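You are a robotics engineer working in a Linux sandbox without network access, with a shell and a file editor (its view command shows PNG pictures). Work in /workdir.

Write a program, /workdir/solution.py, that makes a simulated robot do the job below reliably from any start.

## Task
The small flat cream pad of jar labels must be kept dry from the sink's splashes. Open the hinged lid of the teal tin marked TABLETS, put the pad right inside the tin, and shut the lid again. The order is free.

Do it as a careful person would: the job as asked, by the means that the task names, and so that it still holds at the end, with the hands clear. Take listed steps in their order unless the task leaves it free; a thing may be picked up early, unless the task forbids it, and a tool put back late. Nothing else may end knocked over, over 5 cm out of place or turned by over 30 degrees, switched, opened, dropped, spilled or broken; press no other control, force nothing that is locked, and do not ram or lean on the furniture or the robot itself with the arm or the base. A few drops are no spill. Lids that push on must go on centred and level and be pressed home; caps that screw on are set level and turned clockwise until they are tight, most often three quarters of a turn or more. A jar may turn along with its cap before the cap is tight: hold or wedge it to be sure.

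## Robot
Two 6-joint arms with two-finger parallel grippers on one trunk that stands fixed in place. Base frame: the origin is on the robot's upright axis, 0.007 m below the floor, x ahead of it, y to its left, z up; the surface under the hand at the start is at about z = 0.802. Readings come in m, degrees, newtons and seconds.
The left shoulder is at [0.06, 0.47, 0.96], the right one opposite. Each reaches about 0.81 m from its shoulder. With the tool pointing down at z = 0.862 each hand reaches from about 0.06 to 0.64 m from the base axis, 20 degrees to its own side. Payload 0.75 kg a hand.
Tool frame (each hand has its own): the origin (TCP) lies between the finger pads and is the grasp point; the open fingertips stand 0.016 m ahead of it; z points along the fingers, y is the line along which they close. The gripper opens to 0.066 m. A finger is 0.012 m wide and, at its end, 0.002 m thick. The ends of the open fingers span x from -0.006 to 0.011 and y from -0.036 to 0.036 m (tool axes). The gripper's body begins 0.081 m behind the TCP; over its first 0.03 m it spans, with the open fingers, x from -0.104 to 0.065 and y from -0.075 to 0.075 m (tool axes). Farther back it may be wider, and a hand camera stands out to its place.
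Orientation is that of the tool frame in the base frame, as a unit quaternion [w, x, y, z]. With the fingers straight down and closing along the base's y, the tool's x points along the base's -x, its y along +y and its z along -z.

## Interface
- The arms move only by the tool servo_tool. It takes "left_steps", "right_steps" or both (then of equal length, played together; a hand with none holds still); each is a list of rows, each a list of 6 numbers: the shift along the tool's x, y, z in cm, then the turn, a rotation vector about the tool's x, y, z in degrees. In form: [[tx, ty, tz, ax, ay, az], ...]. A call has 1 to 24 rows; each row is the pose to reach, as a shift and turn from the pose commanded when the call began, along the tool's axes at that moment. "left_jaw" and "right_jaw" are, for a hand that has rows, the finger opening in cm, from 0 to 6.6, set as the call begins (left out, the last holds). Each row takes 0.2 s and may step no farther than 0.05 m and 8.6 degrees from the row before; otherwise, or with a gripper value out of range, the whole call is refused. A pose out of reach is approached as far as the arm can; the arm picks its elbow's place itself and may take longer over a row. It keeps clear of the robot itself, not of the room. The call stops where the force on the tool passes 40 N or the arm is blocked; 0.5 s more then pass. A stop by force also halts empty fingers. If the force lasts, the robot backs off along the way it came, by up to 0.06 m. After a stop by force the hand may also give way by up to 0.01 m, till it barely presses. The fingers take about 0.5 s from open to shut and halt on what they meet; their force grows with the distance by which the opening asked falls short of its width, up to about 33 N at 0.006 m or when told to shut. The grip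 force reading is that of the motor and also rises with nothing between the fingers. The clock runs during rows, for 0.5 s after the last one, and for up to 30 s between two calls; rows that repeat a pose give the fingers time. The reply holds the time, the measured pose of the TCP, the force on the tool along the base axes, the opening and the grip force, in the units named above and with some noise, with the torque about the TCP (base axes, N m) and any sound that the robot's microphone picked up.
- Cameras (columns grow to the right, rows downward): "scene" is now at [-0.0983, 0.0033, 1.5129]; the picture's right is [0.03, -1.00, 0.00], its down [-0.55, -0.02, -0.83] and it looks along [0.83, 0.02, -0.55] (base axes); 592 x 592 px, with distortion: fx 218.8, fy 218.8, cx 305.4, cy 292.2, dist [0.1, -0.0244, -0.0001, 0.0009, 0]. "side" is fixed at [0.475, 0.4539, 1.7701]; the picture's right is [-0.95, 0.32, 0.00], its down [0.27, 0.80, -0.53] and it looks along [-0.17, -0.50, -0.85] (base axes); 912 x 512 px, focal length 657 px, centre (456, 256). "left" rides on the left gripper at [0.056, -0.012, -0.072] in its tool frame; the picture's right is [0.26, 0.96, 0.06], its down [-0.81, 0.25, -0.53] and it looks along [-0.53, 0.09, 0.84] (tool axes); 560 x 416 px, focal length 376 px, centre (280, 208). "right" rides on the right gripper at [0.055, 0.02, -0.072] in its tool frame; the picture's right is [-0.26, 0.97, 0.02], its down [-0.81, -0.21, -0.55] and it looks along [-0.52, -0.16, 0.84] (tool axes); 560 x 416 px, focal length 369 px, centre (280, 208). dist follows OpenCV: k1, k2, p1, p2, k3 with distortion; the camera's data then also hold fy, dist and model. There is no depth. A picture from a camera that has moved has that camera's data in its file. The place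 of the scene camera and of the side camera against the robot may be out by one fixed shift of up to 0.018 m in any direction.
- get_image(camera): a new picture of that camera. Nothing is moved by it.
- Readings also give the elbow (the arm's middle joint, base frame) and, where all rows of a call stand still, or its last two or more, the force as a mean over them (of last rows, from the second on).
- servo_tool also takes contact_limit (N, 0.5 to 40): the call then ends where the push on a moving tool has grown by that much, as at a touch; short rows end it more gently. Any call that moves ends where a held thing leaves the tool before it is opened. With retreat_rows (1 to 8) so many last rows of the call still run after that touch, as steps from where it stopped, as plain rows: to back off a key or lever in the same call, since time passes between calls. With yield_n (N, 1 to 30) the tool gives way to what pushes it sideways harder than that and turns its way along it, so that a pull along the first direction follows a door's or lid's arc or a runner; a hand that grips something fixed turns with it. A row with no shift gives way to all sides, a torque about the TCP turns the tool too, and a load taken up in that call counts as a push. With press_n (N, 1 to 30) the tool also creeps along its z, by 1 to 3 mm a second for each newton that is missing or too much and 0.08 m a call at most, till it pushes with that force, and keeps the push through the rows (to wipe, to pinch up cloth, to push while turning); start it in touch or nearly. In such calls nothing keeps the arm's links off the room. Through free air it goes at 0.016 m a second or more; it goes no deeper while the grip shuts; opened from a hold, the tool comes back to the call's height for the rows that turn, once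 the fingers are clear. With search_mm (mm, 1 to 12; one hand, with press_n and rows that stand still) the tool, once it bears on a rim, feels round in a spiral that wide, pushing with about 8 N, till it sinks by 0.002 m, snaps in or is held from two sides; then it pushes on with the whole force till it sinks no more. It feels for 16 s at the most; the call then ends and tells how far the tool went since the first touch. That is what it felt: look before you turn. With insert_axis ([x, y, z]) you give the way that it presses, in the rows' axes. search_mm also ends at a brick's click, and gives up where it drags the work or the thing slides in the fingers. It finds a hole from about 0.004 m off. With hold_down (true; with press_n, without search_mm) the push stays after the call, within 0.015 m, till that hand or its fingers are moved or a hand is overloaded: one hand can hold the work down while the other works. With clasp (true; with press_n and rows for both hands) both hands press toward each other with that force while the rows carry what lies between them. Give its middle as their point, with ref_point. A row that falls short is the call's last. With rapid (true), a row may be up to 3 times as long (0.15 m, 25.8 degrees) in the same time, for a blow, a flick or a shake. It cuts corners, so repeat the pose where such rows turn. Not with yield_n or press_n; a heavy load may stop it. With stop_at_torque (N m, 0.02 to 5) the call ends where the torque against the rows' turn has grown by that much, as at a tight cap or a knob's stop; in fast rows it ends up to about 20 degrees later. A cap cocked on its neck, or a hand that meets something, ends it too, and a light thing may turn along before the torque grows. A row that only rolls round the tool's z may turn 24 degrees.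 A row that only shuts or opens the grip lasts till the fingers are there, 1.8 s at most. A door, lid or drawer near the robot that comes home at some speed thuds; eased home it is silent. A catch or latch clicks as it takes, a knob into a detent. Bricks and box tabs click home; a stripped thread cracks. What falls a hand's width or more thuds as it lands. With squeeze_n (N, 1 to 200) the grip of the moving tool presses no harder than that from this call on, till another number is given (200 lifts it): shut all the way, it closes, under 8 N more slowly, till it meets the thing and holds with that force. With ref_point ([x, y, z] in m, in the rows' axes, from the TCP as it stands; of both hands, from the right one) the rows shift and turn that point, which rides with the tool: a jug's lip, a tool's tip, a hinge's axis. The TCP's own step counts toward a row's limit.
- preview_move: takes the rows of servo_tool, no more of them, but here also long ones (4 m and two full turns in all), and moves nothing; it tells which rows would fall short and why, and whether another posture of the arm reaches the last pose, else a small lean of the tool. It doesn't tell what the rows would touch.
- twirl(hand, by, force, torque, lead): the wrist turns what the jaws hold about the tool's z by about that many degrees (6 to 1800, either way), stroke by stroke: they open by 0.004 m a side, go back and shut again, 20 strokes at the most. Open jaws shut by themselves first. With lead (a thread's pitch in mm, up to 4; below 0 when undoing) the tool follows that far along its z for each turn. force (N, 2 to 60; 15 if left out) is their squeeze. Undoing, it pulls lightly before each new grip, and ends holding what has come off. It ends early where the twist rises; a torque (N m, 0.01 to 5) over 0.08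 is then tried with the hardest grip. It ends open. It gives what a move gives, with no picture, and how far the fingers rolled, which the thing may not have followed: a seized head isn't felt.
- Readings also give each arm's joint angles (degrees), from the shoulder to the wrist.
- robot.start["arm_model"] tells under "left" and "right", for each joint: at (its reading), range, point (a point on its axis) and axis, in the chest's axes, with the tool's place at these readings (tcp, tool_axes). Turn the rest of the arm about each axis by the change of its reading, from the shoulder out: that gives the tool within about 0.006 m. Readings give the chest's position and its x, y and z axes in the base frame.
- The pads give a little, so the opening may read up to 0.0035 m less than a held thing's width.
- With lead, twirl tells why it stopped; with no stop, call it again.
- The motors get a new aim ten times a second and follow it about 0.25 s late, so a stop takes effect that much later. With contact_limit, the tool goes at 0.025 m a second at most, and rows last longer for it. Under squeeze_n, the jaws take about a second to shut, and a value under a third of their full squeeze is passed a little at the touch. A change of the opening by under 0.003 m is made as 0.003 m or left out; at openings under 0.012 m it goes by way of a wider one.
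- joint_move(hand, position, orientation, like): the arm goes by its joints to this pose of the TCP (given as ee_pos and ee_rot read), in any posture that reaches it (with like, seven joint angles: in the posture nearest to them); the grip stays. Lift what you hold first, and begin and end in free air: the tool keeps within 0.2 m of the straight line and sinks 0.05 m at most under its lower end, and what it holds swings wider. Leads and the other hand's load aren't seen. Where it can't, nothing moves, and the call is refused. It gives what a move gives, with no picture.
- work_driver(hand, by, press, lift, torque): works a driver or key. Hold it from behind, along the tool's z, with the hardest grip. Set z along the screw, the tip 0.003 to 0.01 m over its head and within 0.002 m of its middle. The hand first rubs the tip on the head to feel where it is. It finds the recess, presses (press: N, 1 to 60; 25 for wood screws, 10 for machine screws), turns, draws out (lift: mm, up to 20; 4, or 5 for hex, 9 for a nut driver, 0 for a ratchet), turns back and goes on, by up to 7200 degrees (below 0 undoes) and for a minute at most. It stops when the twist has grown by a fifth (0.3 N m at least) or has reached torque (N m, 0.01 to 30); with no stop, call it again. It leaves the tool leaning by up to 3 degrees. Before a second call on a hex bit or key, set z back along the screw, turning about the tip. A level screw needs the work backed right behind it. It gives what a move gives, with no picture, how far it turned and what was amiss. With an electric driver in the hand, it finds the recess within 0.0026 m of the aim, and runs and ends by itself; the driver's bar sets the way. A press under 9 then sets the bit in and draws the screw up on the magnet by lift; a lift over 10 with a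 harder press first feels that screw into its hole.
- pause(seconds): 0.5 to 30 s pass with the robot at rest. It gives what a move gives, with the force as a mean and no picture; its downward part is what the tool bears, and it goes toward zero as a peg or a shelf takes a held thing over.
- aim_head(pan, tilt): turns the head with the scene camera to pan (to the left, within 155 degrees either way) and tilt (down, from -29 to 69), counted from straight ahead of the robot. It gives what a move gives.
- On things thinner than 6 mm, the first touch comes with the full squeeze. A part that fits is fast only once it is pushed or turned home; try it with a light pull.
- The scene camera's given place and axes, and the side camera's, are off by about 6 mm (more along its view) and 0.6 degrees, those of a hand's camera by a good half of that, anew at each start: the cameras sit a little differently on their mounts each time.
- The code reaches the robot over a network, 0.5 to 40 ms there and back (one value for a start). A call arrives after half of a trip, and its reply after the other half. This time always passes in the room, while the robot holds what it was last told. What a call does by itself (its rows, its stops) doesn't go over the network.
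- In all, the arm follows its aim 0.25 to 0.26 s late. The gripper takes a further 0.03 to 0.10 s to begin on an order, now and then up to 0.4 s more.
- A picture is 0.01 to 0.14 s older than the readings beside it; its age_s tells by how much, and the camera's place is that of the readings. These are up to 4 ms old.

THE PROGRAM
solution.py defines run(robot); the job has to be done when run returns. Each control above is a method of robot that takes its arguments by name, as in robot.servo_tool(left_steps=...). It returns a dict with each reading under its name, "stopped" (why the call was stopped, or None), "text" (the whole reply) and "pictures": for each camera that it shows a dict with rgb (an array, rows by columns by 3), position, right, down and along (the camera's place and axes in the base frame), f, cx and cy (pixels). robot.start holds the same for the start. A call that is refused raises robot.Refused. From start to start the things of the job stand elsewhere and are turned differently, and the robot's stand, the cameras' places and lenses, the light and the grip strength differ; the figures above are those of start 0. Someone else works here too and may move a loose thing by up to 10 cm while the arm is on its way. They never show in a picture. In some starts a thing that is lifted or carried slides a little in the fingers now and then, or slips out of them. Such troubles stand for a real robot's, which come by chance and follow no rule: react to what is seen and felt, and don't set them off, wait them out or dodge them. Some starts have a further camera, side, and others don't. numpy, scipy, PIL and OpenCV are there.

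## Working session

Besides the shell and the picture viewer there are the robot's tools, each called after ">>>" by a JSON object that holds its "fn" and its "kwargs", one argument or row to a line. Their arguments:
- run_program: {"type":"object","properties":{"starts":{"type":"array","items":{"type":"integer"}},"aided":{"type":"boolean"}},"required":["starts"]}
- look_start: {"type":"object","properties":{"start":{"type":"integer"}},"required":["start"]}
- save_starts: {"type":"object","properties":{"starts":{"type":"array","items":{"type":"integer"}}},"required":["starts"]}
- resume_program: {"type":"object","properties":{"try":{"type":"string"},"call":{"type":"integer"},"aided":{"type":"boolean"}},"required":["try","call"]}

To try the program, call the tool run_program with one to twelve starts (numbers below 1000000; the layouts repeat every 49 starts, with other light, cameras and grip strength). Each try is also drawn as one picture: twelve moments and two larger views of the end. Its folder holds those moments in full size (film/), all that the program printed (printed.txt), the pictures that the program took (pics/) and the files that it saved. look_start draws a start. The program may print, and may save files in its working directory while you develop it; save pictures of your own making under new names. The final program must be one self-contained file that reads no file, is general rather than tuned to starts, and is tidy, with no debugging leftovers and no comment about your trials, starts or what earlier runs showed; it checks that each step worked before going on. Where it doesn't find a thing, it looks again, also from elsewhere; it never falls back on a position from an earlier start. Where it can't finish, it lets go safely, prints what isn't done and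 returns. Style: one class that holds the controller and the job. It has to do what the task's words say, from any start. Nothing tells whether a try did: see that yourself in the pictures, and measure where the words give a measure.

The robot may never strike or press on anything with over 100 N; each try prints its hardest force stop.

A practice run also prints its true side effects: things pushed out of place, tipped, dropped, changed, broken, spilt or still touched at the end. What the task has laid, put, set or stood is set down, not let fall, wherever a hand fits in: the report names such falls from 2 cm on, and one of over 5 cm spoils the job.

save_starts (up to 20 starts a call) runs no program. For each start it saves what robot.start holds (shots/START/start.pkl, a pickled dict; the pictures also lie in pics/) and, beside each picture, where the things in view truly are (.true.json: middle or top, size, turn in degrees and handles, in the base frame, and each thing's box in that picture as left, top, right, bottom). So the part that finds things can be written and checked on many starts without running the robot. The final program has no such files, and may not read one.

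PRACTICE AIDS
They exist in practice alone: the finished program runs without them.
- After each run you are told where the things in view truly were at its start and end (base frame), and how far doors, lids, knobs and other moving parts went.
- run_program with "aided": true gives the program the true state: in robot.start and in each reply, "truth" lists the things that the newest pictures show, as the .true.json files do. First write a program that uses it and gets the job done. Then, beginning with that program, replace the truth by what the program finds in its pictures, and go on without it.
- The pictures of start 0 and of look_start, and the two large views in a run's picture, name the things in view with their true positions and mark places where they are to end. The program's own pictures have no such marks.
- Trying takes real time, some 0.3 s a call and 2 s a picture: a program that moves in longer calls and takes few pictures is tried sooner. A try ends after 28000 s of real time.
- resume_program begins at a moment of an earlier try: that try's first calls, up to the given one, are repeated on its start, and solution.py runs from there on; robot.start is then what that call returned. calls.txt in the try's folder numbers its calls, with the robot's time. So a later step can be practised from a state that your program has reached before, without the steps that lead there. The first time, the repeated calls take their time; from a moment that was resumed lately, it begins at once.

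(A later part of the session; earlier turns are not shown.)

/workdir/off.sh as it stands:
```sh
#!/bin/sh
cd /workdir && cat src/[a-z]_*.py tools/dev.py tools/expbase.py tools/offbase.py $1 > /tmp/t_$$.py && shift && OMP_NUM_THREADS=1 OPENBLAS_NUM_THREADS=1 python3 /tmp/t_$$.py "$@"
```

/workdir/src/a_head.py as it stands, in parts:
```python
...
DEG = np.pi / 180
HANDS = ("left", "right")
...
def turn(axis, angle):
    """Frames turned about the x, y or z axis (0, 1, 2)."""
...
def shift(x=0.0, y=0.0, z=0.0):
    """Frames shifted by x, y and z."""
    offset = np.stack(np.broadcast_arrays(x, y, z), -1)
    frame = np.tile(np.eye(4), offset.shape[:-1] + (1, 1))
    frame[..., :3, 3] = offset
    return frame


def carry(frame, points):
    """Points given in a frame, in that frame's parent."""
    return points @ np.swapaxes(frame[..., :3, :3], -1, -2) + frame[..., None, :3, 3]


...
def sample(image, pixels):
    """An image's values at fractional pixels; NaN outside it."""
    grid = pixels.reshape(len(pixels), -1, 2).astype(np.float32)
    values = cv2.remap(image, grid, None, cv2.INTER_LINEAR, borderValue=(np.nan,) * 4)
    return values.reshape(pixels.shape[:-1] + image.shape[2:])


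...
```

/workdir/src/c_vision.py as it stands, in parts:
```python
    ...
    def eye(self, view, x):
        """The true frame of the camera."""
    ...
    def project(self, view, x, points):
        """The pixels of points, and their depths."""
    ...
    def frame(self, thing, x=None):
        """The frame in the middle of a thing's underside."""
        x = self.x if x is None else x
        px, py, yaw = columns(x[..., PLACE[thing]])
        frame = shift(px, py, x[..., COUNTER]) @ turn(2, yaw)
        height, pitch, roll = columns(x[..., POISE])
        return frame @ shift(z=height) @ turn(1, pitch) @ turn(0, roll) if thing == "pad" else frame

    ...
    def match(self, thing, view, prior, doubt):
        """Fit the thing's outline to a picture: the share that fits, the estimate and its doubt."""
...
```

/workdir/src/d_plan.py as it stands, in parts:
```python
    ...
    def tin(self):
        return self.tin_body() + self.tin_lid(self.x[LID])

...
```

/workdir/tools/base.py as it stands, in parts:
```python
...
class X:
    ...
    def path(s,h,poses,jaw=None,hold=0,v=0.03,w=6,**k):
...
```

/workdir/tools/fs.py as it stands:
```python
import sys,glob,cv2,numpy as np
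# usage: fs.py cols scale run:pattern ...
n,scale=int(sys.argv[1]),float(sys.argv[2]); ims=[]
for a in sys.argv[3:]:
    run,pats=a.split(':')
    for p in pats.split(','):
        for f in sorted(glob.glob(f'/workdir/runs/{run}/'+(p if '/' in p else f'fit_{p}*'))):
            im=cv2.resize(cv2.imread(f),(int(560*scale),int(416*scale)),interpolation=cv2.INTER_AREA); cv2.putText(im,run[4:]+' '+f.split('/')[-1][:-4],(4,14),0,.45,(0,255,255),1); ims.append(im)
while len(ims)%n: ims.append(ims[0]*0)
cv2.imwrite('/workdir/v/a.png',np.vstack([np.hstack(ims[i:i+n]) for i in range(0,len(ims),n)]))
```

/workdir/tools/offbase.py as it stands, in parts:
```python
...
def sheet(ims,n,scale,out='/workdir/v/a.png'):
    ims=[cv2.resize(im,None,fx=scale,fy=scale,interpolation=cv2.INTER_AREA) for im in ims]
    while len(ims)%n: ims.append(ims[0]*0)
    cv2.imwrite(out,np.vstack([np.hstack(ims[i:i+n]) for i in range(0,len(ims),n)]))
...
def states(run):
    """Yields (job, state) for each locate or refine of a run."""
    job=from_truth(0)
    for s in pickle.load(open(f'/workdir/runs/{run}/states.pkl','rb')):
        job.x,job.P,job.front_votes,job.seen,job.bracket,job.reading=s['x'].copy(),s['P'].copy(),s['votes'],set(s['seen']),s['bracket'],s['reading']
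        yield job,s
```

```bash
cd /workdir && grep -h DROP runs/065*/fits.txt | tr '\n' ';'; echo; for s in 128 133; do sed -n '/DROP/,$p' runs/065_start$s/fits.txt | grep -v "fryer\|tin/\|pad/scene" | head -22 | cut -c1-150; echo; done; sed -n '/DROP/,$p' runs/065_start138/fits.txt | grep -v "fryer\|tin/\|pad/scene\|dragged" | head -60 | cut -c1-150
```

```text
54 DROP at -22;36 DROP at 13;38 DROP at -1;54 DROP at -10;53 DROP at -20;35 DROP at -5;36 DROP at -11;50 DROP at 18;
54 DROP at -22
58 TROUBLE dropped
70 pad/left [0.0, 0.0, 0.0] at 0.372 0.107 52 z0 0.915 lid 99.3 poise [-1.  0. -0.] rel [0. 0. 0.] S0
70 pad/left [0.03, 0.09, 0.25, 0.29, 0.08, 0.07, 0.23] at 0.431 -0.035 -135 z0 0.916 lid 99.3 poise [43.  3. 52.] rel [ -99. -163.   87.] S8
73 pad/right [0.17, 0.18, 0.18] at 0.376 -0.080 8 z0 0.915 lid 99.4 poise [20. -1. -1.] rel [  1. -11.  -4.] S2
73 pad/right [0.33, 0.5, 0.76, 0.25, 0.86] at 0.366 -0.020 -81 z0 0.915 lid 99.4 poise [15. 34. -1.] rel [47. 86. 67.] S4
75 pad/right [0.19, 0.19, 0.19] at 0.366 -0.022 -81 z0 0.915 lid 99.4 poise [16. 32. -2.] rel [ 4. -3. -3.] S7
75 pad/right [0.08, 0.58, 0.75, 0.67, 0.8, 0.31, 0.57] at 0.364 -0.024 -82 z0 0.916 lid 99.3 poise [15. 34.  1.] rel [-1.  9. -3.] S2
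75 inside False [31. 96. 43.]
75 arrange [-15, -9] 3 True
75 slide the pad left [-42, -43] (array([-1.    , -0.0061,  0.2494,  0.7495]),)
75 TROUBLE no hand can slide the pad
87 pad/left [0.45, 0.5, 0.5] at 0.368 -0.039 -81 z0 0.915 lid 99.3 poise [27. 39. -0.] rel [-12.  -0. -33.] S24
87 pad/left [0.0, 0.32, 0.43, 0.37, 0.5, 0.25, 0.34] at 0.367 -0.044 -82 z0 0.916 lid 99.3 poise [26. 38. -1.] rel [-13.  -2. -32.] S1
90 pad/right [0.4, 0.41, 0.4] at 0.375 -0.080 9 z0 0.916 lid 99.3 poise [19. -1.  0.] rel [ 0. -7.  1.] S2
90 pad/right [0.08, 0.42, 0.72, 0.18, 0.86] at 0.368 -0.018 -82 z0 0.916 lid 99.3 poise [15. 33. -0.] rel [71. 82. 70.] S4
92 pad/right [0.54, 0.54, 0.54] at 0.368 -0.017 -82 z0 0.916 lid 99.2 poise [14. 33. -1.] rel [-2. -1.  1.] S1
92 pad/right [0.12, 0.62, 0.78, 0.78, 0.69, 0.47, 0.59] at 0.367 -0.041 90 z0 0.916 lid 99.2 poise [26. -1. 17.] rel [-130.   33.  -57.] S3
94 pad/right [0.51, 0.51, 0.51] at 0.367 -0.044 91 z0 0.915 lid 99.2 poise [27.  1. 18.] rel [-6.  4. -3.] S1
94 pad/right [0.0, 0.45, 0.67, 0.6, 0.61, 0.52, 0.44] at 0.362 -0.039 179 z0 0.915 lid 99.2 poise [52. 54. -3.] rel [-132.  -45.  -92.] S1
97 pad/left [0.0, 0.0, 0.0] at 0.400 0.154 5 z0 0.915 lid 99.2 poise [ 1. -0. -0.] rel [-1.  0. -1.] S0
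97 pad/left [0.01, 0.0, 0.0, 0.0, 0.02, 0.01, 0.02] at 0.439 0.042 64 z0 0.915 lid 99.2 poise [52. -0.  3.] rel [147.  95. -61.] S0

54 DROP at -10
58 TROUBLE dropped
69 pad/left [0.0, 0.0, 0.0] at 0.413 0.206 157 z0 0.916 lid 98.2 poise [-0. -0.  0.] rel [-0.  0. -0.] S0
69 pad/left [0.09, 0.29, 0.15, 0.03, 0.0, 0.0, 0.3] at 0.455 0.106 140 z0 0.915 lid 98.2 poise [50.  9.  0.] rel [ 82. -41. -30.] S11
71 pad/left [0.29, 0.28, 0.28] at 0.471 0.021 -152 z0 0.916 lid 98.1 poise [25. -6.  8.] rel [12.  3.  1.] S11
71 pad/left [0.0, 0.16, 0.25, 0.21, 0.32, 0.41, 0.29] at 0.454 0.074 31 z0 0.916 lid 98.2 poise [20. -3. 46.] rel [-41. 174. -56.] S8
73 pad/left [0.0, 0.0, 0.0] at 0.431 0.316 6 z0 0.916 lid 98.2 poise [-0.  0.  0.] rel [0. 0. 0.] S0
73 pad/left [0.03, 0.0, 0.0, 0.0, 0.0, 0.0, 0.0] at 0.552 0.270 63 z0 0.916 lid 98.2 poise [-0. -0.  0.] rel [-11. 164.   0.] S0
75 pad/left [0.0, 0.0, 0.0] at 0.446 0.177 6 z0 0.916 lid 98.1 poise [-0.  0.  0.] rel [0. 0. 0.] S0
75 pad/left [0.05, 0.0, 0.47, 0.5, 0.49, 0.06, 0.48] at 0.447 0.083 30 z0 0.916 lid 98.1 poise [35. -0. 40.] rel [  61.  128. -133.] S2
77 pad/left [0.12, 0.14, 0.14] at 0.468 0.034 22 z0 0.916 lid 98.1 poise [-0.  0.  0.] rel [13. 14. -0.] S6
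77 pad/left [0.04, 0.17, 0.27, 0.46, 0.36, 0.42, 0.36] at 0.445 0.085 30 z0 0.916 lid 98.1 poise [38.  0. 35.] rel [ 19.  14. -72.] S2
77 TROUBLE the pad wasn't found
88 pad/left [0.16, 0.16, 0.15] at 0.466 0.035 28 z0 0.916 lid 98.1 poise [-0.  0.  0.] rel [22. 15. -0.] S9
88 pad/left [0.0, 0.22, 0.25, 0.45, 0.47, 0.47, 0.31] at 0.455 0.078 30 z0 0.916 lid 98.1 poise [19. -1. 41.] rel [ 13.  48. -72.] S5
90 pad/left [0.26, 0.27, 0.27] at 0.477 0.009 -155 z0 0.916 lid 98.1 poise [20. -3.  5.] rel [ 11. -11.   4.] S7
90 pad/left [0.04, 0.25, 0.26, 0.17, 0.35, 0.27, 0.31] at 0.427 0.073 -62 z0 0.916 lid 98.1 poise [33. 46. -0.] rel [-101.   53.  -50.] S4
92 pad/left [0.0, 0.0, 0.0] at 0.431 0.316 6 z0 0.916 lid 98.1 poise [-0.  0.  0.] rel [0. 0. 0.] S0
92 pad/left [0.01, 0.0, 0.0, 0.0, 0.0, 0.0, 0.0] at 0.551 0.277 59 z0 0.916 lid 98.1 poise [0. 0. 0.] rel [-32. 157.  -0.] S0
94 pad/left [0.0, 0.0, 0.0] at 0.446 0.177 6 z0 0.916 lid 98.1 poise [-0.  0.  0.] rel [0. 0. 0.] S0
94 pad/left [0.05, 0.0, 0.46, 0.48, 0.5, 0.46, 1.0] at 0.445 0.078 30 z0 0.916 lid 98.1 poise [53.  0.  6.] rel [ 62. 107. -66.] S0
96 pad/left [0.34, 0.34, 0.32] at 0.428 0.066 30 z0 0.916 lid 98.2 poise [56.  1. -1.] rel [ 22. -13.   6.] S7

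36 DROP at -11
40 TROUBLE dropped
50 pad/left [0.08, 0.09, 0.07] at 0.539 -0.004 115 z0 0.904 lid 94.8 poise [-0. -0. -0.] rel [-0. -5. -0.] S1
50 pad/left [0.67, 0.57, 0.77, 0.69, 0.51, 0.45, 0.87] at 0.500 -0.002 136 z0 0.904 lid 94.8 poise [51. -0. -0.] rel [-28. -58. -51.] S1
52 pad/left [0.98] at 0.502 -0.003 136 z0 0.904 lid 95.1 poise [49. -0. -0.] rel [-0. -0. -0.] S0
52 inside False [ 49. 121.  56.]
52 arrange [-20, -10] -169 True
52 slide the pad left [-2, -135] (array([0.333 , 0.0692, 3.1009, 0.5561]),)
54 pad/left [0.98] at 0.501 -0.003 136 z0 0.904 lid 95.2 poise [50. -0. -0.] rel [ 0.  0. -0.] S0
57 pad/left [0.88] at 0.502 -0.005 136 z0 0.903 lid 95.2 poise [50. -1. -0.] rel [ 4.  2. -3.] S7
63 slid  l 5,-5,-23 F -13,11,0 w 32.0 | tin [0.517, -0.08, 0.931] -82.0 0 lid 94.6
68 pad/left [0.0, 0.0, 0.0] at 0.479 0.187 136 z0 0.903 lid 95.3 poise [ 1.  0. -0.] rel [-0.  0. -0.] S0
68 pad/left [0.11, 0.0, 0.0, 0.0, 0.0, 0.0, 0.0] at 0.566 0.068 144 z0 0.903 lid 95.3 poise [0. 0. 0.] rel [140. -54.   1.] S1
68 TROUBLE the pad isn't where it was seen
80 pad/left [0.0, 0.0, 0.0] at 0.479 0.187 136 z0 0.902 lid 95.2 poise [ 1.  0. -0.] rel [ 0.  0. -0.] S0
80 pad/left [0.12, 0.0, 0.0, 0.0, 0.08, 0.07, 0.0] at 0.624 0.157 13 z0 0.902 lid 95.2 poise [0. 0. 0.] rel [-238.  109.    1.] S0
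83 pad/right [0.27, 0.23, 0.26] at 0.513 -0.066 -171 z0 0.903 lid 95.2 poise [18. -5. -2.] rel [11.  8. -2.] S5
83 pad/right [0.95] at 0.517 0.045 -7 z0 0.903 lid 95.2 poise [-0.  0. -0.] rel [ -85. -214.   19.] S1
85 pad/right [0.24, 0.25, 0.25] at 0.517 0.045 -6 z0 0.903 lid 95.2 poise [ 0.  0. -0.] rel [-0.  0.  0.] S0
85 pad/right [0.4, 0.17, 0.34, 0.26, 0.31, 0.64, 0.19] at 0.509 0.040 154 z0 0.903 lid 95.2 poise [11.  4. 22.] rel [ 83. 197. -48.] S1
88 pad/left [0.02, 0.01, 0.01] at 0.514 0.225 -3 z0 0.903 lid 95.2 poise [-0. -0. -0.] rel [-6.  1. -6.] S1
88 pad/left [0.1, 0.0, 0.0, 0.0, 0.0, 0.0, 0.0] at 0.623 0.151 5 z0 0.903 lid 95.2 poise [ 0.  0. -0.] rel [-99.  93.  -2.] S0
90 pad/left [0.02, 0.02, 0.02] at 0.501 0.087 -3 z0 0.903 lid 95.2 poise [-0.  0.  0.] rel [ 0. -1. -0.] S0
90 pad/left [0.71, 0.11, 0.25, 0.18, 0.4, 0.14, 0.0] at 0.502 0.026 147 z0 0.903 lid 95.2 poise [0. 0. 0.] rel [ 158. -126.   -0.] S1
93 pad/right [0.19, 0.18, 0.19] at 0.513 -0.041 9 z0 0.903 lid 95.3 poise [-0. -0.  0.] rel [-29.  -4.   0.] S15
93 pad/right [0.16, 0.17, 0.28, 0.17, 0.3, 0.32, 0.28] at 0.522 -0.120 7 z0 0.903 lid 95.3 poise [23. -3. 56.] rel [ -21.  163. -103.] S1
93 TROUBLE the pad wasn't found
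104 pad/right [0.24, 0.24, 0.24] at 0.519 -0.038 3 z0 0.903 lid 95.2 poise [-0. -0.  0.] rel [-32.  -7.   0.] S13
104 pad/right [0.11, 0.23, 0.28, 0.19, 0.0, 0.27, 0.36] at 0.472 -0.073 10 z0 0.903 lid 95.2 poise [51.  2.  3.] rel [ 13.  37. -51.] S1
106 pad/right [0.28, 0.27, 0.27] at 0.512 -0.064 -171 z0 0.903 lid 95.2 poise [18. -5. -2.] rel [ 9. 10. -3.] S4
106 pad/right [0.71, 0.2, 0.3, 0.23, 0.32, 0.26, 0.34] at 0.526 0.044 171 z0 0.903 lid 95.2 poise [-0. -0.  0.] rel [-18. 137.  19.] S0
109 pad/left [0.03, 0.0, 0.02] at 0.514 0.214 -2 z0 0.903 lid 95.2 poise [-0.  0. -0.] rel [-4. 19. -7.] S3
109 pad/left [0.07, 0.0, 0.0, 0.0, 0.88] at 0.500 0.040 152 z0 0.903 lid 95.2 poise [14. 21. -0.] rel [ 149. -197.   27.] S0
111 pad/left [0.89] at 0.494 0.037 142 z0 0.903 lid 95.2 poise [26. 24.  4.] rel [-3. 21. -9.] S19
111 inside False [ 52. 164.  49.]
111 arrange [-16, -10] -168 True
111 slide the pad left [0, -135] (array([ 0.0964,  0.0829, -0.3284, -0.2718]),)
113 pad/left [0.85, 0.85, 0.85] at 0.496 0.036 142 z0 0.903 lid 95.2 poise [23. 24.  3.] rel [ 1. -1.  2.] S7
116 pad/left [0.58, 0.58, 0.59] at 0.496 0.035 142 z0 0.903 lid 95.2 poise [23. 24.  4.] rel [-0.  2.  1.] S1
121 STOP stopped in row 9 (left hand): the force on the tool passed its limit a [2.2, -1.9, 3.4] [2.2, -1.0, 4.5]
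122 slid  l 5,152,13 F -2,2,3 w 32.2 | tin [0.52, -0.082, 0.931] -84.0 0 lid 91.3
127 pad/left [0.0, 0.0, 0.0] at 0.480 0.187 142 z0 0.903 lid 95.2 poise [-0.  0.  0.] rel [ 0.  0. -0.] S0
127 pad/left [0.84, 0.0, 0.0, 0.0, 0.95] at 0.499 0.036 145 z0 0.903 lid 95.2 poise [15. 20.  3.] rel [  59. -107.   21.] S1
129 pad/left [0.82, 0.82, 0.82] at 0.499 0.036 148 z0 0.904 lid 95.2 poise [18. 22.  6.] rel [-4.  3. -2.] S4
129 put the pad into the tin left [-13, -136] (array([ 0.7301, -0.4507, -0.0039, -0.0017, -0.0164, -1.0592,  0.4163,  0.0065, -0.6273]),)
134 pad/left [0.99] at 0.499 0.037 149 z0 0.904 lid 95.1 poise [24. 32.  5.] rel [-19.  -2.  -3.] S10
134 TROUBLE the pad isn't where it was seen
142 pad/left [1.0] at 0.499 0.036 148 z0 0.904 lid 94.9 poise [28. 32.  8.] rel [-1.  7. -5.] S2
142 inside False [ 47. 163.  58.]
142 arrange [-64, -12, -6] 160 False
142 swing the lid left [-1, 0] (array([ 0.2586,  0.1029, -0.0654,  0.0069,  1.8496,  1.2557,  0.7024, -0.053 , -0.1124,  0.0012]),)
151 swung  l -2,1,-2 F -1,3,6 w 65.9 | tin [0.52, -0.082, 0.931] -84.0 0 lid 2.5
154 drag -3 1.0 {'left': array([ 3.  ,  0.35, -0.9 ,  0.78,  1.  ]), 'right': array([ 3.  ,  0.35, -1.3 ,  0.7 , -1.  ])}
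172 STOP stopped in row 3 (left hand): the force on the tool passed its limit a [4.6, -4.7, 3.6] [-5.4, -3.2, -3.5]
187 drag -3 1.0 {'left': array([ 3.  ,  0.35, -0.9 ,  0.78,  1.  ]), 'right': array([ 3.  ,  0.35, -1.3 ,  0.7 , -1.  ])}
204 STOP stopped in row 3 (left hand): the force on the tool passed its limit a [5.0, -5.3, 6.6] [-5.8, -3.8, -3.0]
217 swing the lid right [-1, 0] (array([ 0.6795,  0.1166,  0.0048,  0.0093, -2.6781,  1.292 , -0.8226,  0.0079,  0.0069, -0.0014]),)
225 swung  r -0,1,-0 F 8,17,-2 w 65.9 | tin [0.471, -0.053, 0.931] -110.0 0 lid 96.8
228 put the pad into the tin left [-7, -136] (array([ 0.7173, -0.2794, -0.0038, -0.001 , -0.0154, -0.2708,  0.3946, -0.0002, -0.7594]),)
233 pad/left [0.13, 0.13, 0.12] at 0.501 0.037 147 z0 0.904 lid 97.3 poise [28. 31.  9.] rel [ 1. 10. -5.] S12
```

```bash
cd /workdir && python3 tools/fs.py 4 0.75 065_start128:070_pad,073_pad,075_pad,087_pad,092_pad,094_pad 065_start133:069_pad,071_pad,075_pad,077_pad,094_pad,096_pad 065_start138:052_pad,085_pad,111_pad,142_pad
```

```text
(no output)
```

View /workdir/v/a.png

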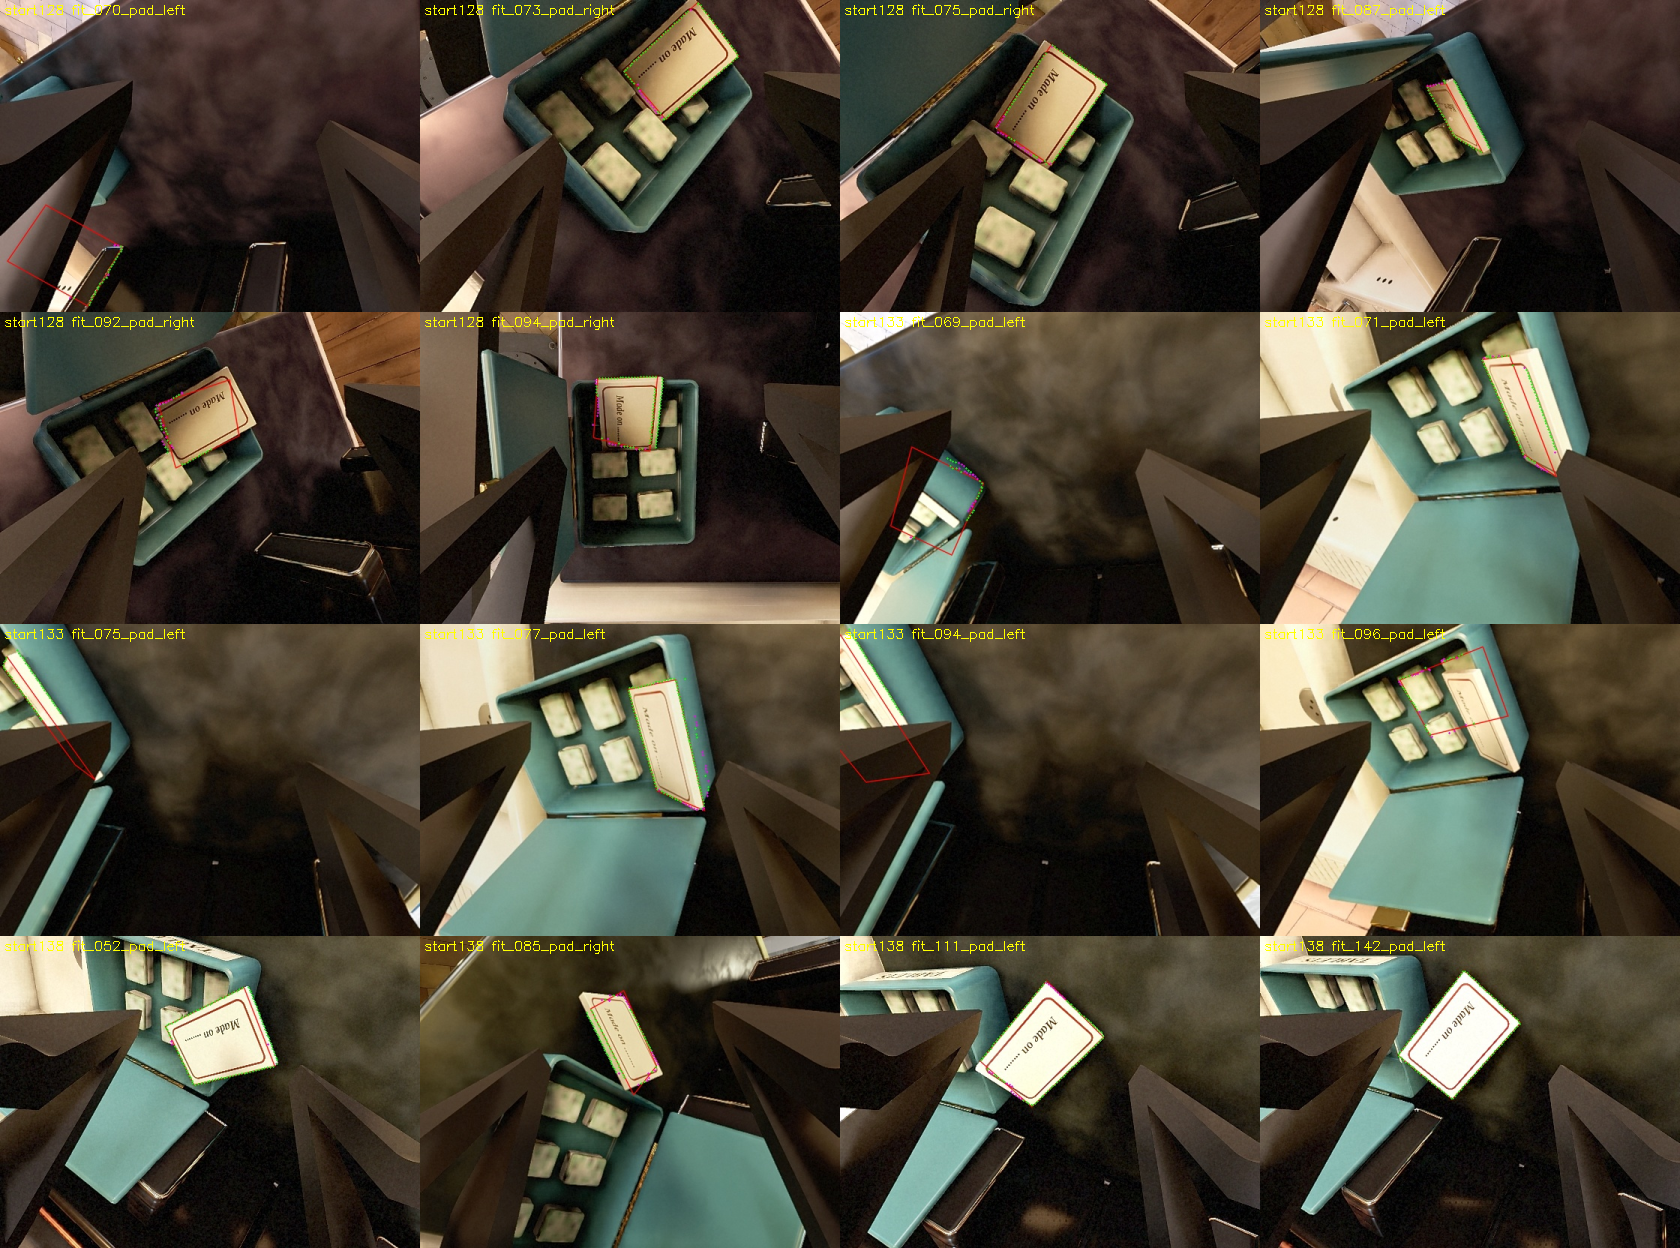

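```bash
cd /workdir && cat > /tmp/a.py <<'EOF'
ims=[];acc=[]
for run in sorted(os.path.basename(os.path.dirname(f)) for f in glob.glob('/workdir/runs/06[34]*/states.pkl')):
    for job,s in states(run):
        if s['thing']=='pad' and s['how']=='locate' and s['view']['camera'] in HANDS:
            v=s['view']; sh,x,_=job.match('pad',v,job.x,job.P)
            if sh>.97:
                c=np.array([[-.04,-.0275,.006],[.04,-.0275,.006],[.04,.0275,.006],[-.04,.0275,.006]])
                px=job.project(v,x,carry(job.frame('pad',x),c))[0]
                H=cv2.getPerspectiveTransform(np.float32(px),np.float32(c[:,:2]*[5000,-5000]+[250,175]))
                im=cv2.warpPerspective(v['rgb'],H,(501,351)); ims.append(im[:,:,::-1].copy()); acc.append(np.float32(im)); acc.append(np.float32(im[::-1,::-1]))
            break
m=np.mean(acc,0); ims=ims[:15]+[m.astype('u1')[:,:,::-1].copy()]; sheet(ims,4,.6)
g=m[...,1]
print('x',[(round((i-250)/5,1),int(g[100:140,i].mean())) for i in range(410,460,2)])
print('y',[(round((i-175)/5,1),int(g[i,200:300].mean())) for i in range(274,322,2)])
print(m[120,430],m[120,400])
EOF
./off.sh /tmp/a.py; python3 -c "import cv2; print(cv2.__version__, hasattr(cv2,'approxPolyN'))"
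```

```text
x [(32.0, 235), (32.4, 233), (32.8, 232), (33.2, 233), (33.6, 233), (34.0, 225), (34.4, 197), (34.8, 145), (35.2, 104), (35.6, 108), (36.0, 150), (36.4, 204), (36.8, 230), (37.2, 237), (37.6, 237), (38.0, 237), (38.4, 237), (38.8, 236), (39.2, 229), (39.6, 206), (40.0, 160), (40.4, 108), (40.8, 71), (41.2, 55), (41.6, 53)]
y [(19.8, 234), (20.2, 232), (20.6, 231), (21.0, 227), (21.4, 212), (21.8, 170), (22.2, 117), (22.6, 99), (23.0, 131), (23.4, 188), (23.8, 225), (24.2, 236), (24.6, 237), (25.0, 237), (25.4, 237), (25.8, 237), (26.2, 237), (26.6, 235), (27.0, 220), (27.4, 170), (27.8, 104), (28.2, 59), (28.6, 40), (29.0, 33)]
[202.8542 149.5208 117.6458] [244.375  236.6458 194.6875]
4.12.0 True
```

View /workdir/v/a.png

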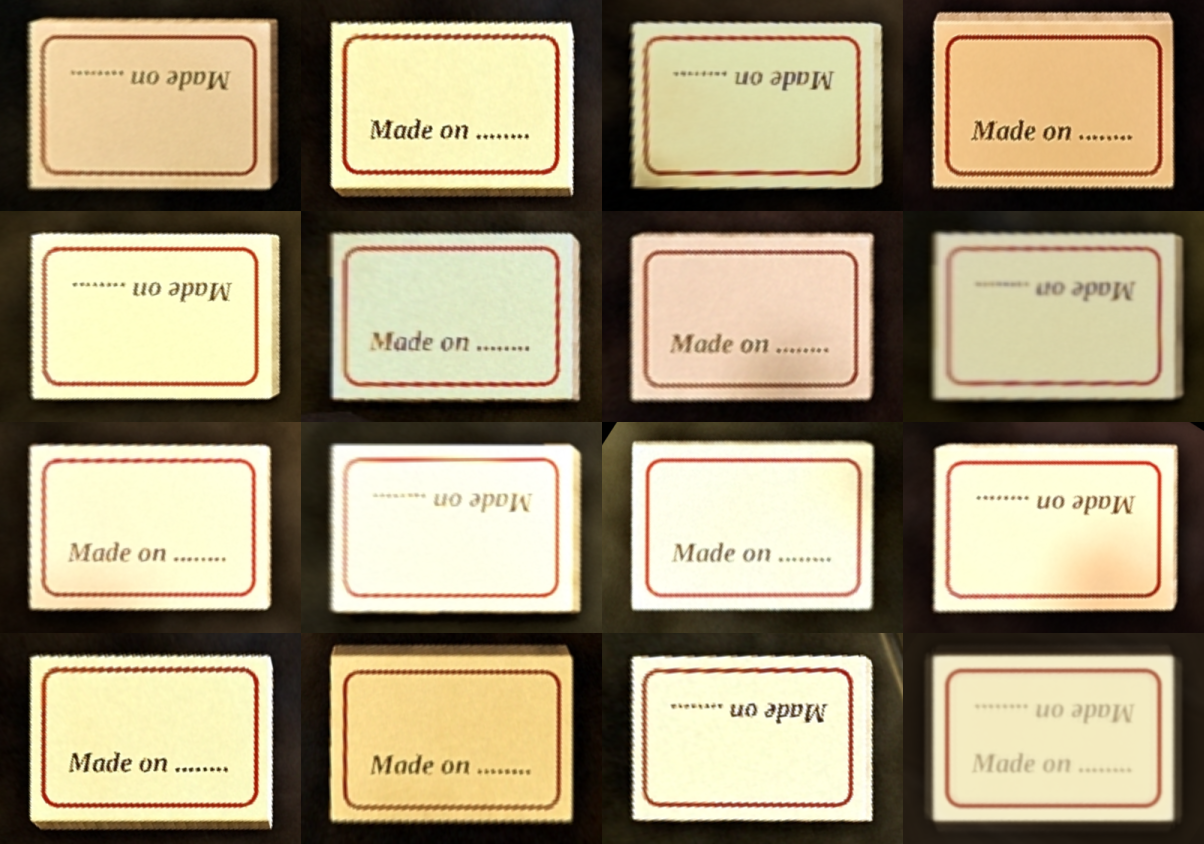

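```bash
cd /workdir && cat > /tmp/fr.py <<'EOF'
BORDER=np.array([[-1,-1,1],[1,-1,1],[1,1,1],[-1,1,1]])*[.0360,.0231,.006]
def ink(view):
    return np.uint8(cv2.morphologyEx(np.log(cv2.GaussianBlur(np.float32(view["rgb"][...,1]),(0,0),.6)+20),cv2.MORPH_BLACKHAT,np.ones((7,7)))>TH)
def borders(job,view):
    m=ink(view); near=np.float32(cv2.dilate(m,np.ones((3,3))))
    for c in cv2.findContours(m,cv2.RETR_LIST,cv2.CHAIN_APPROX_NONE)[0]:
        hull=cv2.convexHull(c)
        if cv2.contourArea(hull)<1200 or len(hull)<5 or cv2.contourArea(c,True)>0: continue
        quad=cv2.approxPolyN(np.float32(hull),4).reshape(-1,2)[::-1]
        cover=np.nanmean(sample(near,np.linspace(quad,np.roll(quad,1,0),20)[3:-3]))
        if cover<.7: continue
        res=[]
        for k in (0,1):
            n,r,t,e=cv2.solvePnPGeneric(BORDER,np.roll(quad,k,0).astype(float),np.array([[view['f'],0,view['cx']],[0,view['f'],view['cy']],[0,0,1]]),None,flags=cv2.SOLVEPNP_IPPE)
            for a,b,c_ in zip(r,t,e):
                T=shift(*b.ravel()); T[:3,:3]=cv2.Rodrigues(a)[0]; res.append((float(c_[0]),job.eye(view,job.x)@T))
        res.sort(key=lambda r:r[0])
        yield cover,quad,res
TH=float(sys.argv[2])
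runs=sorted(os.path.basename(os.path.dirname(f)) for f in glob.glob(f'/workdir/runs/{sys.argv[1]}*/states.pkl'))
ims=[]
for run in runs:
    k=0
    for job,s in states(run):
        v=s['view']
        if s['thing']=='pad' and s['how']=='locate' and v['camera'] in HANDS:
            t=s['truth']['pad of jar labels']; tin=s['truth']['tablets tin']; c=np.array(t['centre']); z0=tin['foot_top_z'][0]
            if c[2]-z0<.008: continue
            k+=1
            if k>10: break
            Tt=shift(*tin['centre'][:2],z0)@turn(2,np.radians(tin['yaw']-90)); ct=carry(np.linalg.inv(Tt),c[None])[0]
            o=[]
            for cover,quad,res in borders(job,v):
                e,T=res[0]; ce=(np.linalg.inv(job.frame('tin'))@T@shift(z=.003))[:3,3]
                o.append('c%.2f e%.1f/%.1f d%s tilt%.0f'%(cover,e,res[1][0],np.round((ce-ct)*1000).astype(int),np.arccos(T[2,2])/DEG))
            print(run[9:],s['n'],'tilt',t.get('tilt'),o)
            if not o: im=v['rgb'][:,:,::-1].copy(); im[ink(v)>0]=(0,0,255); ims.append(im)
sheet(ims[:20],5,.55)
EOF
./off.sh /tmp/fr.py "06[45]" 0.1
```

```text
126 226 tilt 0 ['c0.99 e0.2/5.5 d[0 2 4] tilt2']
136 75 tilt 0 ['c1.00 e0.1/3.5 d[1 2 5] tilt1']
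138 64 tilt 0 ['c0.87 e8.6/9.0 d[-193 -116  -61] tilt11', 'c0.89 e9.2/11.0 d[-137  -95   15] tilt63', 'c0.88 e2.8/5.5 d[-123  -76   36] tilt82', 'c0.80 e1.2/2.2 d[-224  184   38] tilt69', 'c1.00 e0.2/5.2 d[ 2 -1  4] tilt0', 'c0.72 e4.5/5.2 d[ 11  -4 -82] tilt93', 'c0.76 e6.7/19.6 d[ 69 -18  47] tilt73']
139 58 tilt 0 ['c1.00 e0.2/5.3 d[2 2 4] tilt1', 'c0.77 e4.7/5.1 d[-66   9  19] tilt117']
140 213 tilt 0 ['c1.00 e0.1/4.1 d[2 0 5] tilt1', 'c0.77 e11.3/14.2 d[69 -2 73] tilt98']
141 113 tilt 0 ['c0.76 e8.8/9.3 d[ -4 -13  73] tilt36', 'c1.00 e0.1/5.6 d[3 0 4] tilt1']
142 122 tilt 0 ['c0.77 e13.3/14.2 d[ 21   5 102] tilt38', 'c0.77 e6.2/13.3 d[19  8 75] tilt46', 'c1.00 e0.1/4.8 d[2 1 4] tilt1', 'c0.76 e11.7/14.5 d[-36  56 -45] tilt91']
143 89 tilt 0 ['c0.70 e13.4/15.5 d[129 -42 -19] tilt84', 'c1.00 e0.4/3.0 d[1 0 3] tilt2', 'c0.71 e19.6/19.6 d[  8  -4 107] tilt53']
144 300 tilt 0 ['c0.70 e15.3/20.7 d[ 83 -32  83] tilt93', 'c1.00 e0.2/3.2 d[0 1 2] tilt1', 'c0.76 e10.8/18.8 d[-39  13  65] tilt78', 'c0.76 e10.1/26.5 d[-39  18 116] tilt79']
145 224 tilt 0 ['c1.00 e0.2/6.6 d[0 3 5] tilt1']
146 223 tilt 0 ['c1.00 e0.3/1.6 d[ 0 -1  3] tilt2', 'c0.77 e23.3/24.3 d[-31 -19 119] tilt72']
159 296 tilt 25 ['c0.85 e3.9/21.5 d[111 114  69] tilt77']
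159 298 tilt 25 ['c1.00 e0.1/7.1 d[2 2 4] tilt25', 'c0.71 e6.4/20.1 d[46 23 20] tilt70']
159 300 tilt 25 ['c0.76 e1.8/7.3 d[ 183 -112   55] tilt87', 'c0.96 e10.7/13.0 d[299  20  15] tilt107']
159 302 tilt 25 ['c0.81 e5.1/7.5 d[ 21 -91  69] tilt86', 'c0.86 e8.8/10.7 d[-47   0 -41] tilt118']
159 304 tilt 25 ['c0.93 e0.2/10.4 d[2 2 5] tilt26', 'c0.72 e18.9/23.2 d[-25  33  74] tilt127']
159 311 tilt 25 ['c1.00 e0.1/8.8 d[2 2 4] tilt25']
159 313 tilt 25 ['c0.70 e7.7/12.7 d[ 25 -72  75] tilt88', 'c1.00 e0.1/6.4 d[2 2 4] tilt25', 'c0.73 e10.4/19.8 d[51 30 51] tilt73']
159 317 tilt 25 ['c1.00 e0.1/4.1 d[1 2 7] tilt26', 'c0.77 e2.1/6.8 d[-63   4  38] tilt65']
159 337 tilt 0 ['c0.72 e10.3/12.1 d[41 -6 74] tilt82', 'c1.00 e0.6/1.7 d[1 1 6] tilt4']
128 70 tilt 39 []
128 73 tilt 39 ['c0.71 e18.9/19.1 d[ 36 -93 -19] tilt102']
128 75 tilt 39 []
128 87 tilt 39 ['c0.82 e0.3/2.6 d[0 5 5] tilt39']
128 90 tilt 39 ['c0.83 e19.6/25.2 d[ 90 -47  71] tilt95']
128 92 tilt 39 ['c0.84 e5.0/7.4 d[124  -6  65] tilt80']
128 94 tilt 39 []
128 97 tilt 39 []
128 99 tilt 39 []
128 102 tilt 39 ['c0.73 e9.9/17.0 d[  48 -198   11] tilt105', 'c0.98 e4.2/8.9 d[  -3 -197  -61] tilt83', 'c0.83 e3.5/8.0 d[ -12 -196    2] tilt88']
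130 51 tilt 44 ['c0.75 e14.7/14.8 d[ -66 -223   21] tilt88', 'c0.76 e18.5/26.9 d[ 106 -114   68] tilt89', 'c0.82 e9.2/9.4 d[ 143 -316 -174] tilt107', 'c0.96 e5.8/7.4 d[-179   32  -10] tilt91', 'c0.70 e10.7/11.2 d[-96  14 -31] tilt76', 'c0.92 e0.4/2.1 d[-78  33  -4] tilt90', 'c0.75 e9.2/9.7 d[-153   91  -50] tilt77', 'c0.99 e0.7/1.1 d[5 1 4] tilt52']
130 53 tilt 44 ['c0.90 e7.5/8.6 d[  12 -217    5] tilt127', 'c0.70 e1.7/3.1 d[-118 -167    1] tilt118', 'c0.86 e2.2/2.2 d[ -60 -157  -42] tilt75', 'c0.81 e3.7/7.8 d[ 29 -72  37] tilt56', 'c0.79 e13.7/16.4 d[-155  -36   39] tilt86', 'c1.00 e0.2/6.8 d[1 2 6] tilt45']
130 55 tilt 44 ['c0.71 e6.8/6.9 d[  29 -114   59] tilt126', 'c0.89 e10.2/12.4 d[-121 -155   14] tilt70', 'c0.87 e6.2/12.1 d[ -5 -38  98] tilt67', 'c0.80 e2.5/3.8 d[-184  -43   24] tilt85', 'c1.00 e0.1/5.5 d[2 4 8] tilt45', 'c0.72 e1.6/4.8 d[-133   55   30] tilt128']
130 60 tilt 44 ['c0.82 e14.3/15.0 d[ -91 -222   94] tilt2', 'c0.91 e2.3/2.7 d[ -37 -256   -6] tilt105', 'c0.88 e16.7/18.0 d[   2 -134    5] tilt48', 'c1.00 e0.3/1.6 d[6 2 6] tilt47', 'c0.81 e4.8/6.1 d[  62 -107   14] tilt90', 'c0.88 e4.7/5.4 d[  21 -282 -156] tilt58', 'c0.71 e21.4/32.6 d[55 40 57] tilt77']
130 80 tilt 0 ['c0.87 e2.0/3.7 d[ 99 148 -14] tilt106', 'c0.87 e1.2/4.3 d[ 40 160  12] tilt66', 'c0.91 e2.4/4.2 d[ 25 102  -9] tilt102', 'c0.92 e0.5/3.3 d[0 0 2] tilt3', 'c0.78 e3.7/14.7 d[-39  -9  59] tilt56']
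131 77 tilt 0 ['c1.00 e0.2/1.7 d[0 0 2] tilt2']
133 69 tilt 40 ['c0.74 e13.8/18.0 d[-75   8  52] tilt84']
133 71 tilt 40 ['c0.92 e0.5/10.7 d[ 0 -1  4] tilt40', 'c0.77 e11.9/14.9 d[  8  87 -92] tilt85']
133 73 tilt 40 ['c0.77 e8.1/8.1 d[-258 -248   10] tilt141', 'c0.73 e9.5/12.4 d[ -75 -280   20] tilt116']
133 75 tilt 40 []
133 77 tilt 40 ['c0.75 e0.5/3.4 d[-12  97 -18] tilt105', 'c1.00 e0.1/9.5 d[ 0 -1  3] tilt40']
133 88 tilt 40 ['c1.00 e0.1/9.3 d[ 0 -1  2] tilt40']
133 90 tilt 40 ['c0.86 e0.1/9.9 d[1 0 2] tilt40', 'c0.70 e12.3/15.6 d[ 11  78 -85] tilt80']
133 92 tilt 40 ['c0.75 e0.4/3.2 d[-233 -248    6] tilt8']
133 94 tilt 40 []
133 96 tilt 40 ['c0.86 e0.3/6.5 d[ 1 -1  3] tilt40', 'c0.78 e0.9/1.5 d[ 25 153 -81] tilt45']
136 68 tilt 0 ['c0.83 e5.6/6.8 d[ 125 -190    6] tilt54', 'c0.73 e6.5/7.3 d[  82 -227  -72] tilt37', 'c0.71 e8.4/10.7 d[ 134 -116  -30] tilt62', 'c0.80 e3.5/4.0 d[   1 -163 -235] tilt51', 'c0.85 e3.1/4.0 d[ 135 -244 -172] tilt100', 'c0.85 e9.6/10.5 d[ 261 -142  -84] tilt70']
136 70 tilt 0 ['c0.87 e7.5/9.5 d[  56 -105   42] tilt71', 'c0.74 e8.7/8.9 d[  23 -199  -88] tilt119']
136 72 tilt 0 ['c0.71 e6.8/6.9 d[ 144 -213 -139] tilt111', 'c0.87 e5.3/5.8 d[  48 -356  -94] tilt38', 'c0.71 e5.2/5.5 d[  11 -328  -33] tilt62', 'c0.89 e8.3/10.3 d[114 -29 -75] tilt58', 'c0.79 e11.5/12.7 d[  -8 -167  -15] tilt93', 'c0.83 e3.3/4.0 d[ -52 -203   -3] tilt65', 'c0.87 e5.7/6.9 d[ -86 -255   24] tilt25', 'c0.78 e2.8/5.0 d[ 40 -48 -28] tilt85', 'c0.86 e10.0/29.7 d[42 12 75] tilt85', 'c1.00 e0.1/4.7 d[1 0 5] tilt1', 'c0.75 e2.9/8.8 d[-68 -38  44] tilt119']
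136 74 tilt 0 ['c0.72 e2.3/3.1 d[  85 -159   22] tilt96', 'c0.87 e7.9/9.8 d[  62 -206   24] tilt87', 'c0.79 e10.5/12.8 d[155 -87 -47] tilt64', 'c0.77 e8.6/9.6 d[   1 -217  -24] tilt26', 'c0.73 e9.1/10.0 d[ 126  -60 -104] tilt91', 'c0.79 e5.5/13.1 d[45 10 42] tilt85', 'c0.86 e11.7/15.6 d[46 24 70] tilt79', 'c1.00 e0.1/5.0 d[1 1 5] tilt1']
137 50 tilt 19 ['c0.80 e10.8/11.8 d[ -58  223 -197] tilt96']
137 52 tilt 19 ['c0.97 e0.4/7.1 d[ 1 -1  3] tilt18', 'c0.87 e29.6/31.8 d[ 73 -18  82] tilt75']
137 54 tilt 19 ['c0.77 e10.3/11.3 d[  23 -297   18] tilt108']
137 56 tilt 19 ['c0.72 e4.5/9.1 d[-21  10 -32] tilt46']
137 59 tilt 19 ['c0.99 e0.4/1.4 d[-2  5  7] tilt19']
137 61 tilt 19 ['c0.71 e6.1/8.6 d[-26  55  34] tilt57', 'c0.75 e14.9/29.2 d[ -2  63 109] tilt52', 'c1.00 e0.2/3.1 d[1 1 4] tilt19']
138 50 tilt 0 ['c0.79 e10.3/11.4 d[-120 -125    6] tilt104', 'c0.81 e11.9/13.7 d[-187 -217  -97] tilt66', 'c0.87 e4.6/5.5 d[-233 -100  -58] tilt121', 'c0.85 e8.8/9.2 d[-304  -26  -53] tilt71', 'c0.89 e1.7/2.1 d[-377 -168 -235] tilt60', 'c0.83 e1.0/3.5 d[-118  -88  -10] tilt49', 'c0.89 e3.7/5.3 d[-123  -66   20] tilt96', 'c0.88 e2.1/2.4 d[-213 -170 -169] tilt106', 'c0.87 e12.5/16.6 d[-107  -42   19] tilt46', 'c0.78 e36.2/59.8 d[-34 -46  84] tilt71', 'c0.91 e6.7/7.0 d[-157  164   20] tilt134', 'c0.82 e12.8/13.4 d[-132   39 -117] tilt94', 'c0.71 e14.1/19.5 d[-21   6 -24] tilt65']
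138 52 tilt 0 ['c0.94 e12.9/16.4 d[-94 -71  67] tilt26', 'c0.89 e0.3/2.1 d[-136  -32   61] tilt9', 'c0.79 e9.6/12.1 d[-104  -49   -4] tilt20', 'c0.71 e15.7/29.6 d[ 11 -56 115] tilt75', 'c0.71 e2.4/2.6 d[-34 -30 -40] tilt75', 'c0.75 e16.2/20.0 d[-30  93  87] tilt78', 'c1.00 e0.1/6.9 d[ 1 -2  3] tiltnan', 'c0.75 e1.5/2.9 d[-34 127 -55] tilt119']
138 54 tilt 0 ['c0.91 e9.4/10.4 d[-207 -206  -73] tilt78', 'c0.76 e4.4/5.0 d[-212    6   29] tilt102', 'c0.91 e1.8/2.5 d[-250   -7  -26] tilt14', 'c0.84 e5.3/8.3 d[-103  -52   18] tilt13', 'c0.74 e14.3/21.0 d[-27 -71  67] tilt87', 'c0.85 e8.3/11.8 d[ -36 -100   16] tilt56', 'c0.73 e2.6/4.9 d[ -63 -119  -73] tilt107', 'c0.70 e5.2/10.1 d[-15  10  50] tilt125', 'c0.81 e20.4/20.8 d[-35 123  54] tilt6', 'c1.00 e0.1/7.0 d[ 1 -2  3] tilt0', 'c0.72 e6.5/7.7 d[64 22 19] tilt73']
138 68 tilt 32 ['c0.85 e13.6/15.9 d[-16  24 105] tilt69', 'c0.82 e6.5/6.7 d[-81 -15  74] tilt11', 'c0.71 e5.8/11.3 d[ -25 -196   80] tilt94', 'c0.89 e16.4/17.8 d[   6 -259   42] tilt100']
138 80 tilt 32 ['c0.83 e4.1/4.8 d[-146  -52   52] tilt88', 'c0.84 e2.3/2.3 d[-304   25  -37] tilt48', 'c0.90 e6.0/11.5 d[ -81 -210   58] tilt49', 'c0.91 e11.4/13.2 d[-139 -148   32] tilt78', 'c0.79 e9.6/12.1 d[-54 -69  84] tilt84', 'c0.84 e5.4/5.9 d[-133  -56    7] tilt81', 'c0.80 e4.9/6.0 d[-133   72   12] tilt89', 'c0.79 e2.5/5.5 d[-65 -66  30] tilt25', 'c0.72 e9.9/11.3 d[-21  21  13] tilt40', 'c0.85 e6.7/20.0 d[  28 -259   14] tilt70']
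138 83 tilt 32 ['c0.74 e13.2/16.5 d[ 18 145  93] tilt39', 'c0.88 e6.0/20.6 d[ 69 131  53] tilt72']
138 85 tilt 32 ['c1.00 e0.1/6.9 d[3 1 1] tilt33']
138 88 tilt 32 ['c0.92 e8.2/9.3 d[-187 -201   36] tilt83', 'c0.82 e4.7/6.9 d[-130  -60   78] tilt90', 'c0.78 e13.8/18.4 d[ -98 -208   41] tilt80', 'c0.91 e10.9/18.9 d[ -19 -200  110] tilt36', 'c0.79 e3.0/7.1 d[ -82 -243   55] tilt97', 'c0.86 e9.6/10.8 d[  -4 -269   -4] tilt97']
138 90 tilt 32 ['c0.86 e10.0/12.6 d[-161   -6   63] tilt54', 'c0.83 e2.5/3.0 d[-335 -194  -80] tilt37', 'c0.82 e10.1/11.6 d[-218  -73    4] tilt48', 'c0.76 e5.0/7.2 d[-156   19   69] tilt81', 'c0.87 e2.2/2.6 d[-210  -33    5] tilt71', 'c0.89 e7.3/9.2 d[-158   88   32] tilt85', 'c0.85 e0.8/8.0 d[-65 -89  53] tilt32', 'c0.87 e10.9/12.6 d[-130  193   27] tilt80', 'c0.88 e2.4/4.0 d[-102   24   22] tilt80', 'c0.81 e1.2/1.3 d[-156  187  -86] tilt85', 'c0.79 e6.5/7.7 d[ -76 -102  -22] tilt64', 'c0.89 e4.4/4.4 d[-58 174  -4] tilt55', 'c0.73 e5.1/5.3 d[ -5 122   2] tilt28', 'c0.81 e14.7/17.1 d[  5 -15   9] tilt28']
138 93 tilt 32 ['c0.74 e4.7/5.1 d[-28 -13 -29] tilt104']
139 86 tilt 0 ['c1.00 e0.1/5.0 d[2 1 3] tilt1', 'c0.79 e20.3/33.0 d[80 48 73] tilt71']/tmp/t_11990.py:1812: RuntimeWarning: invalid value encountered in arccos
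  o.append('c%.2f e%.1f/%.1f d%s tilt%.0f'%(cover,e,res[1][0],np.round((ce-ct)*1000).astype(int),np.arccos(T[2,2])/DEG))
```

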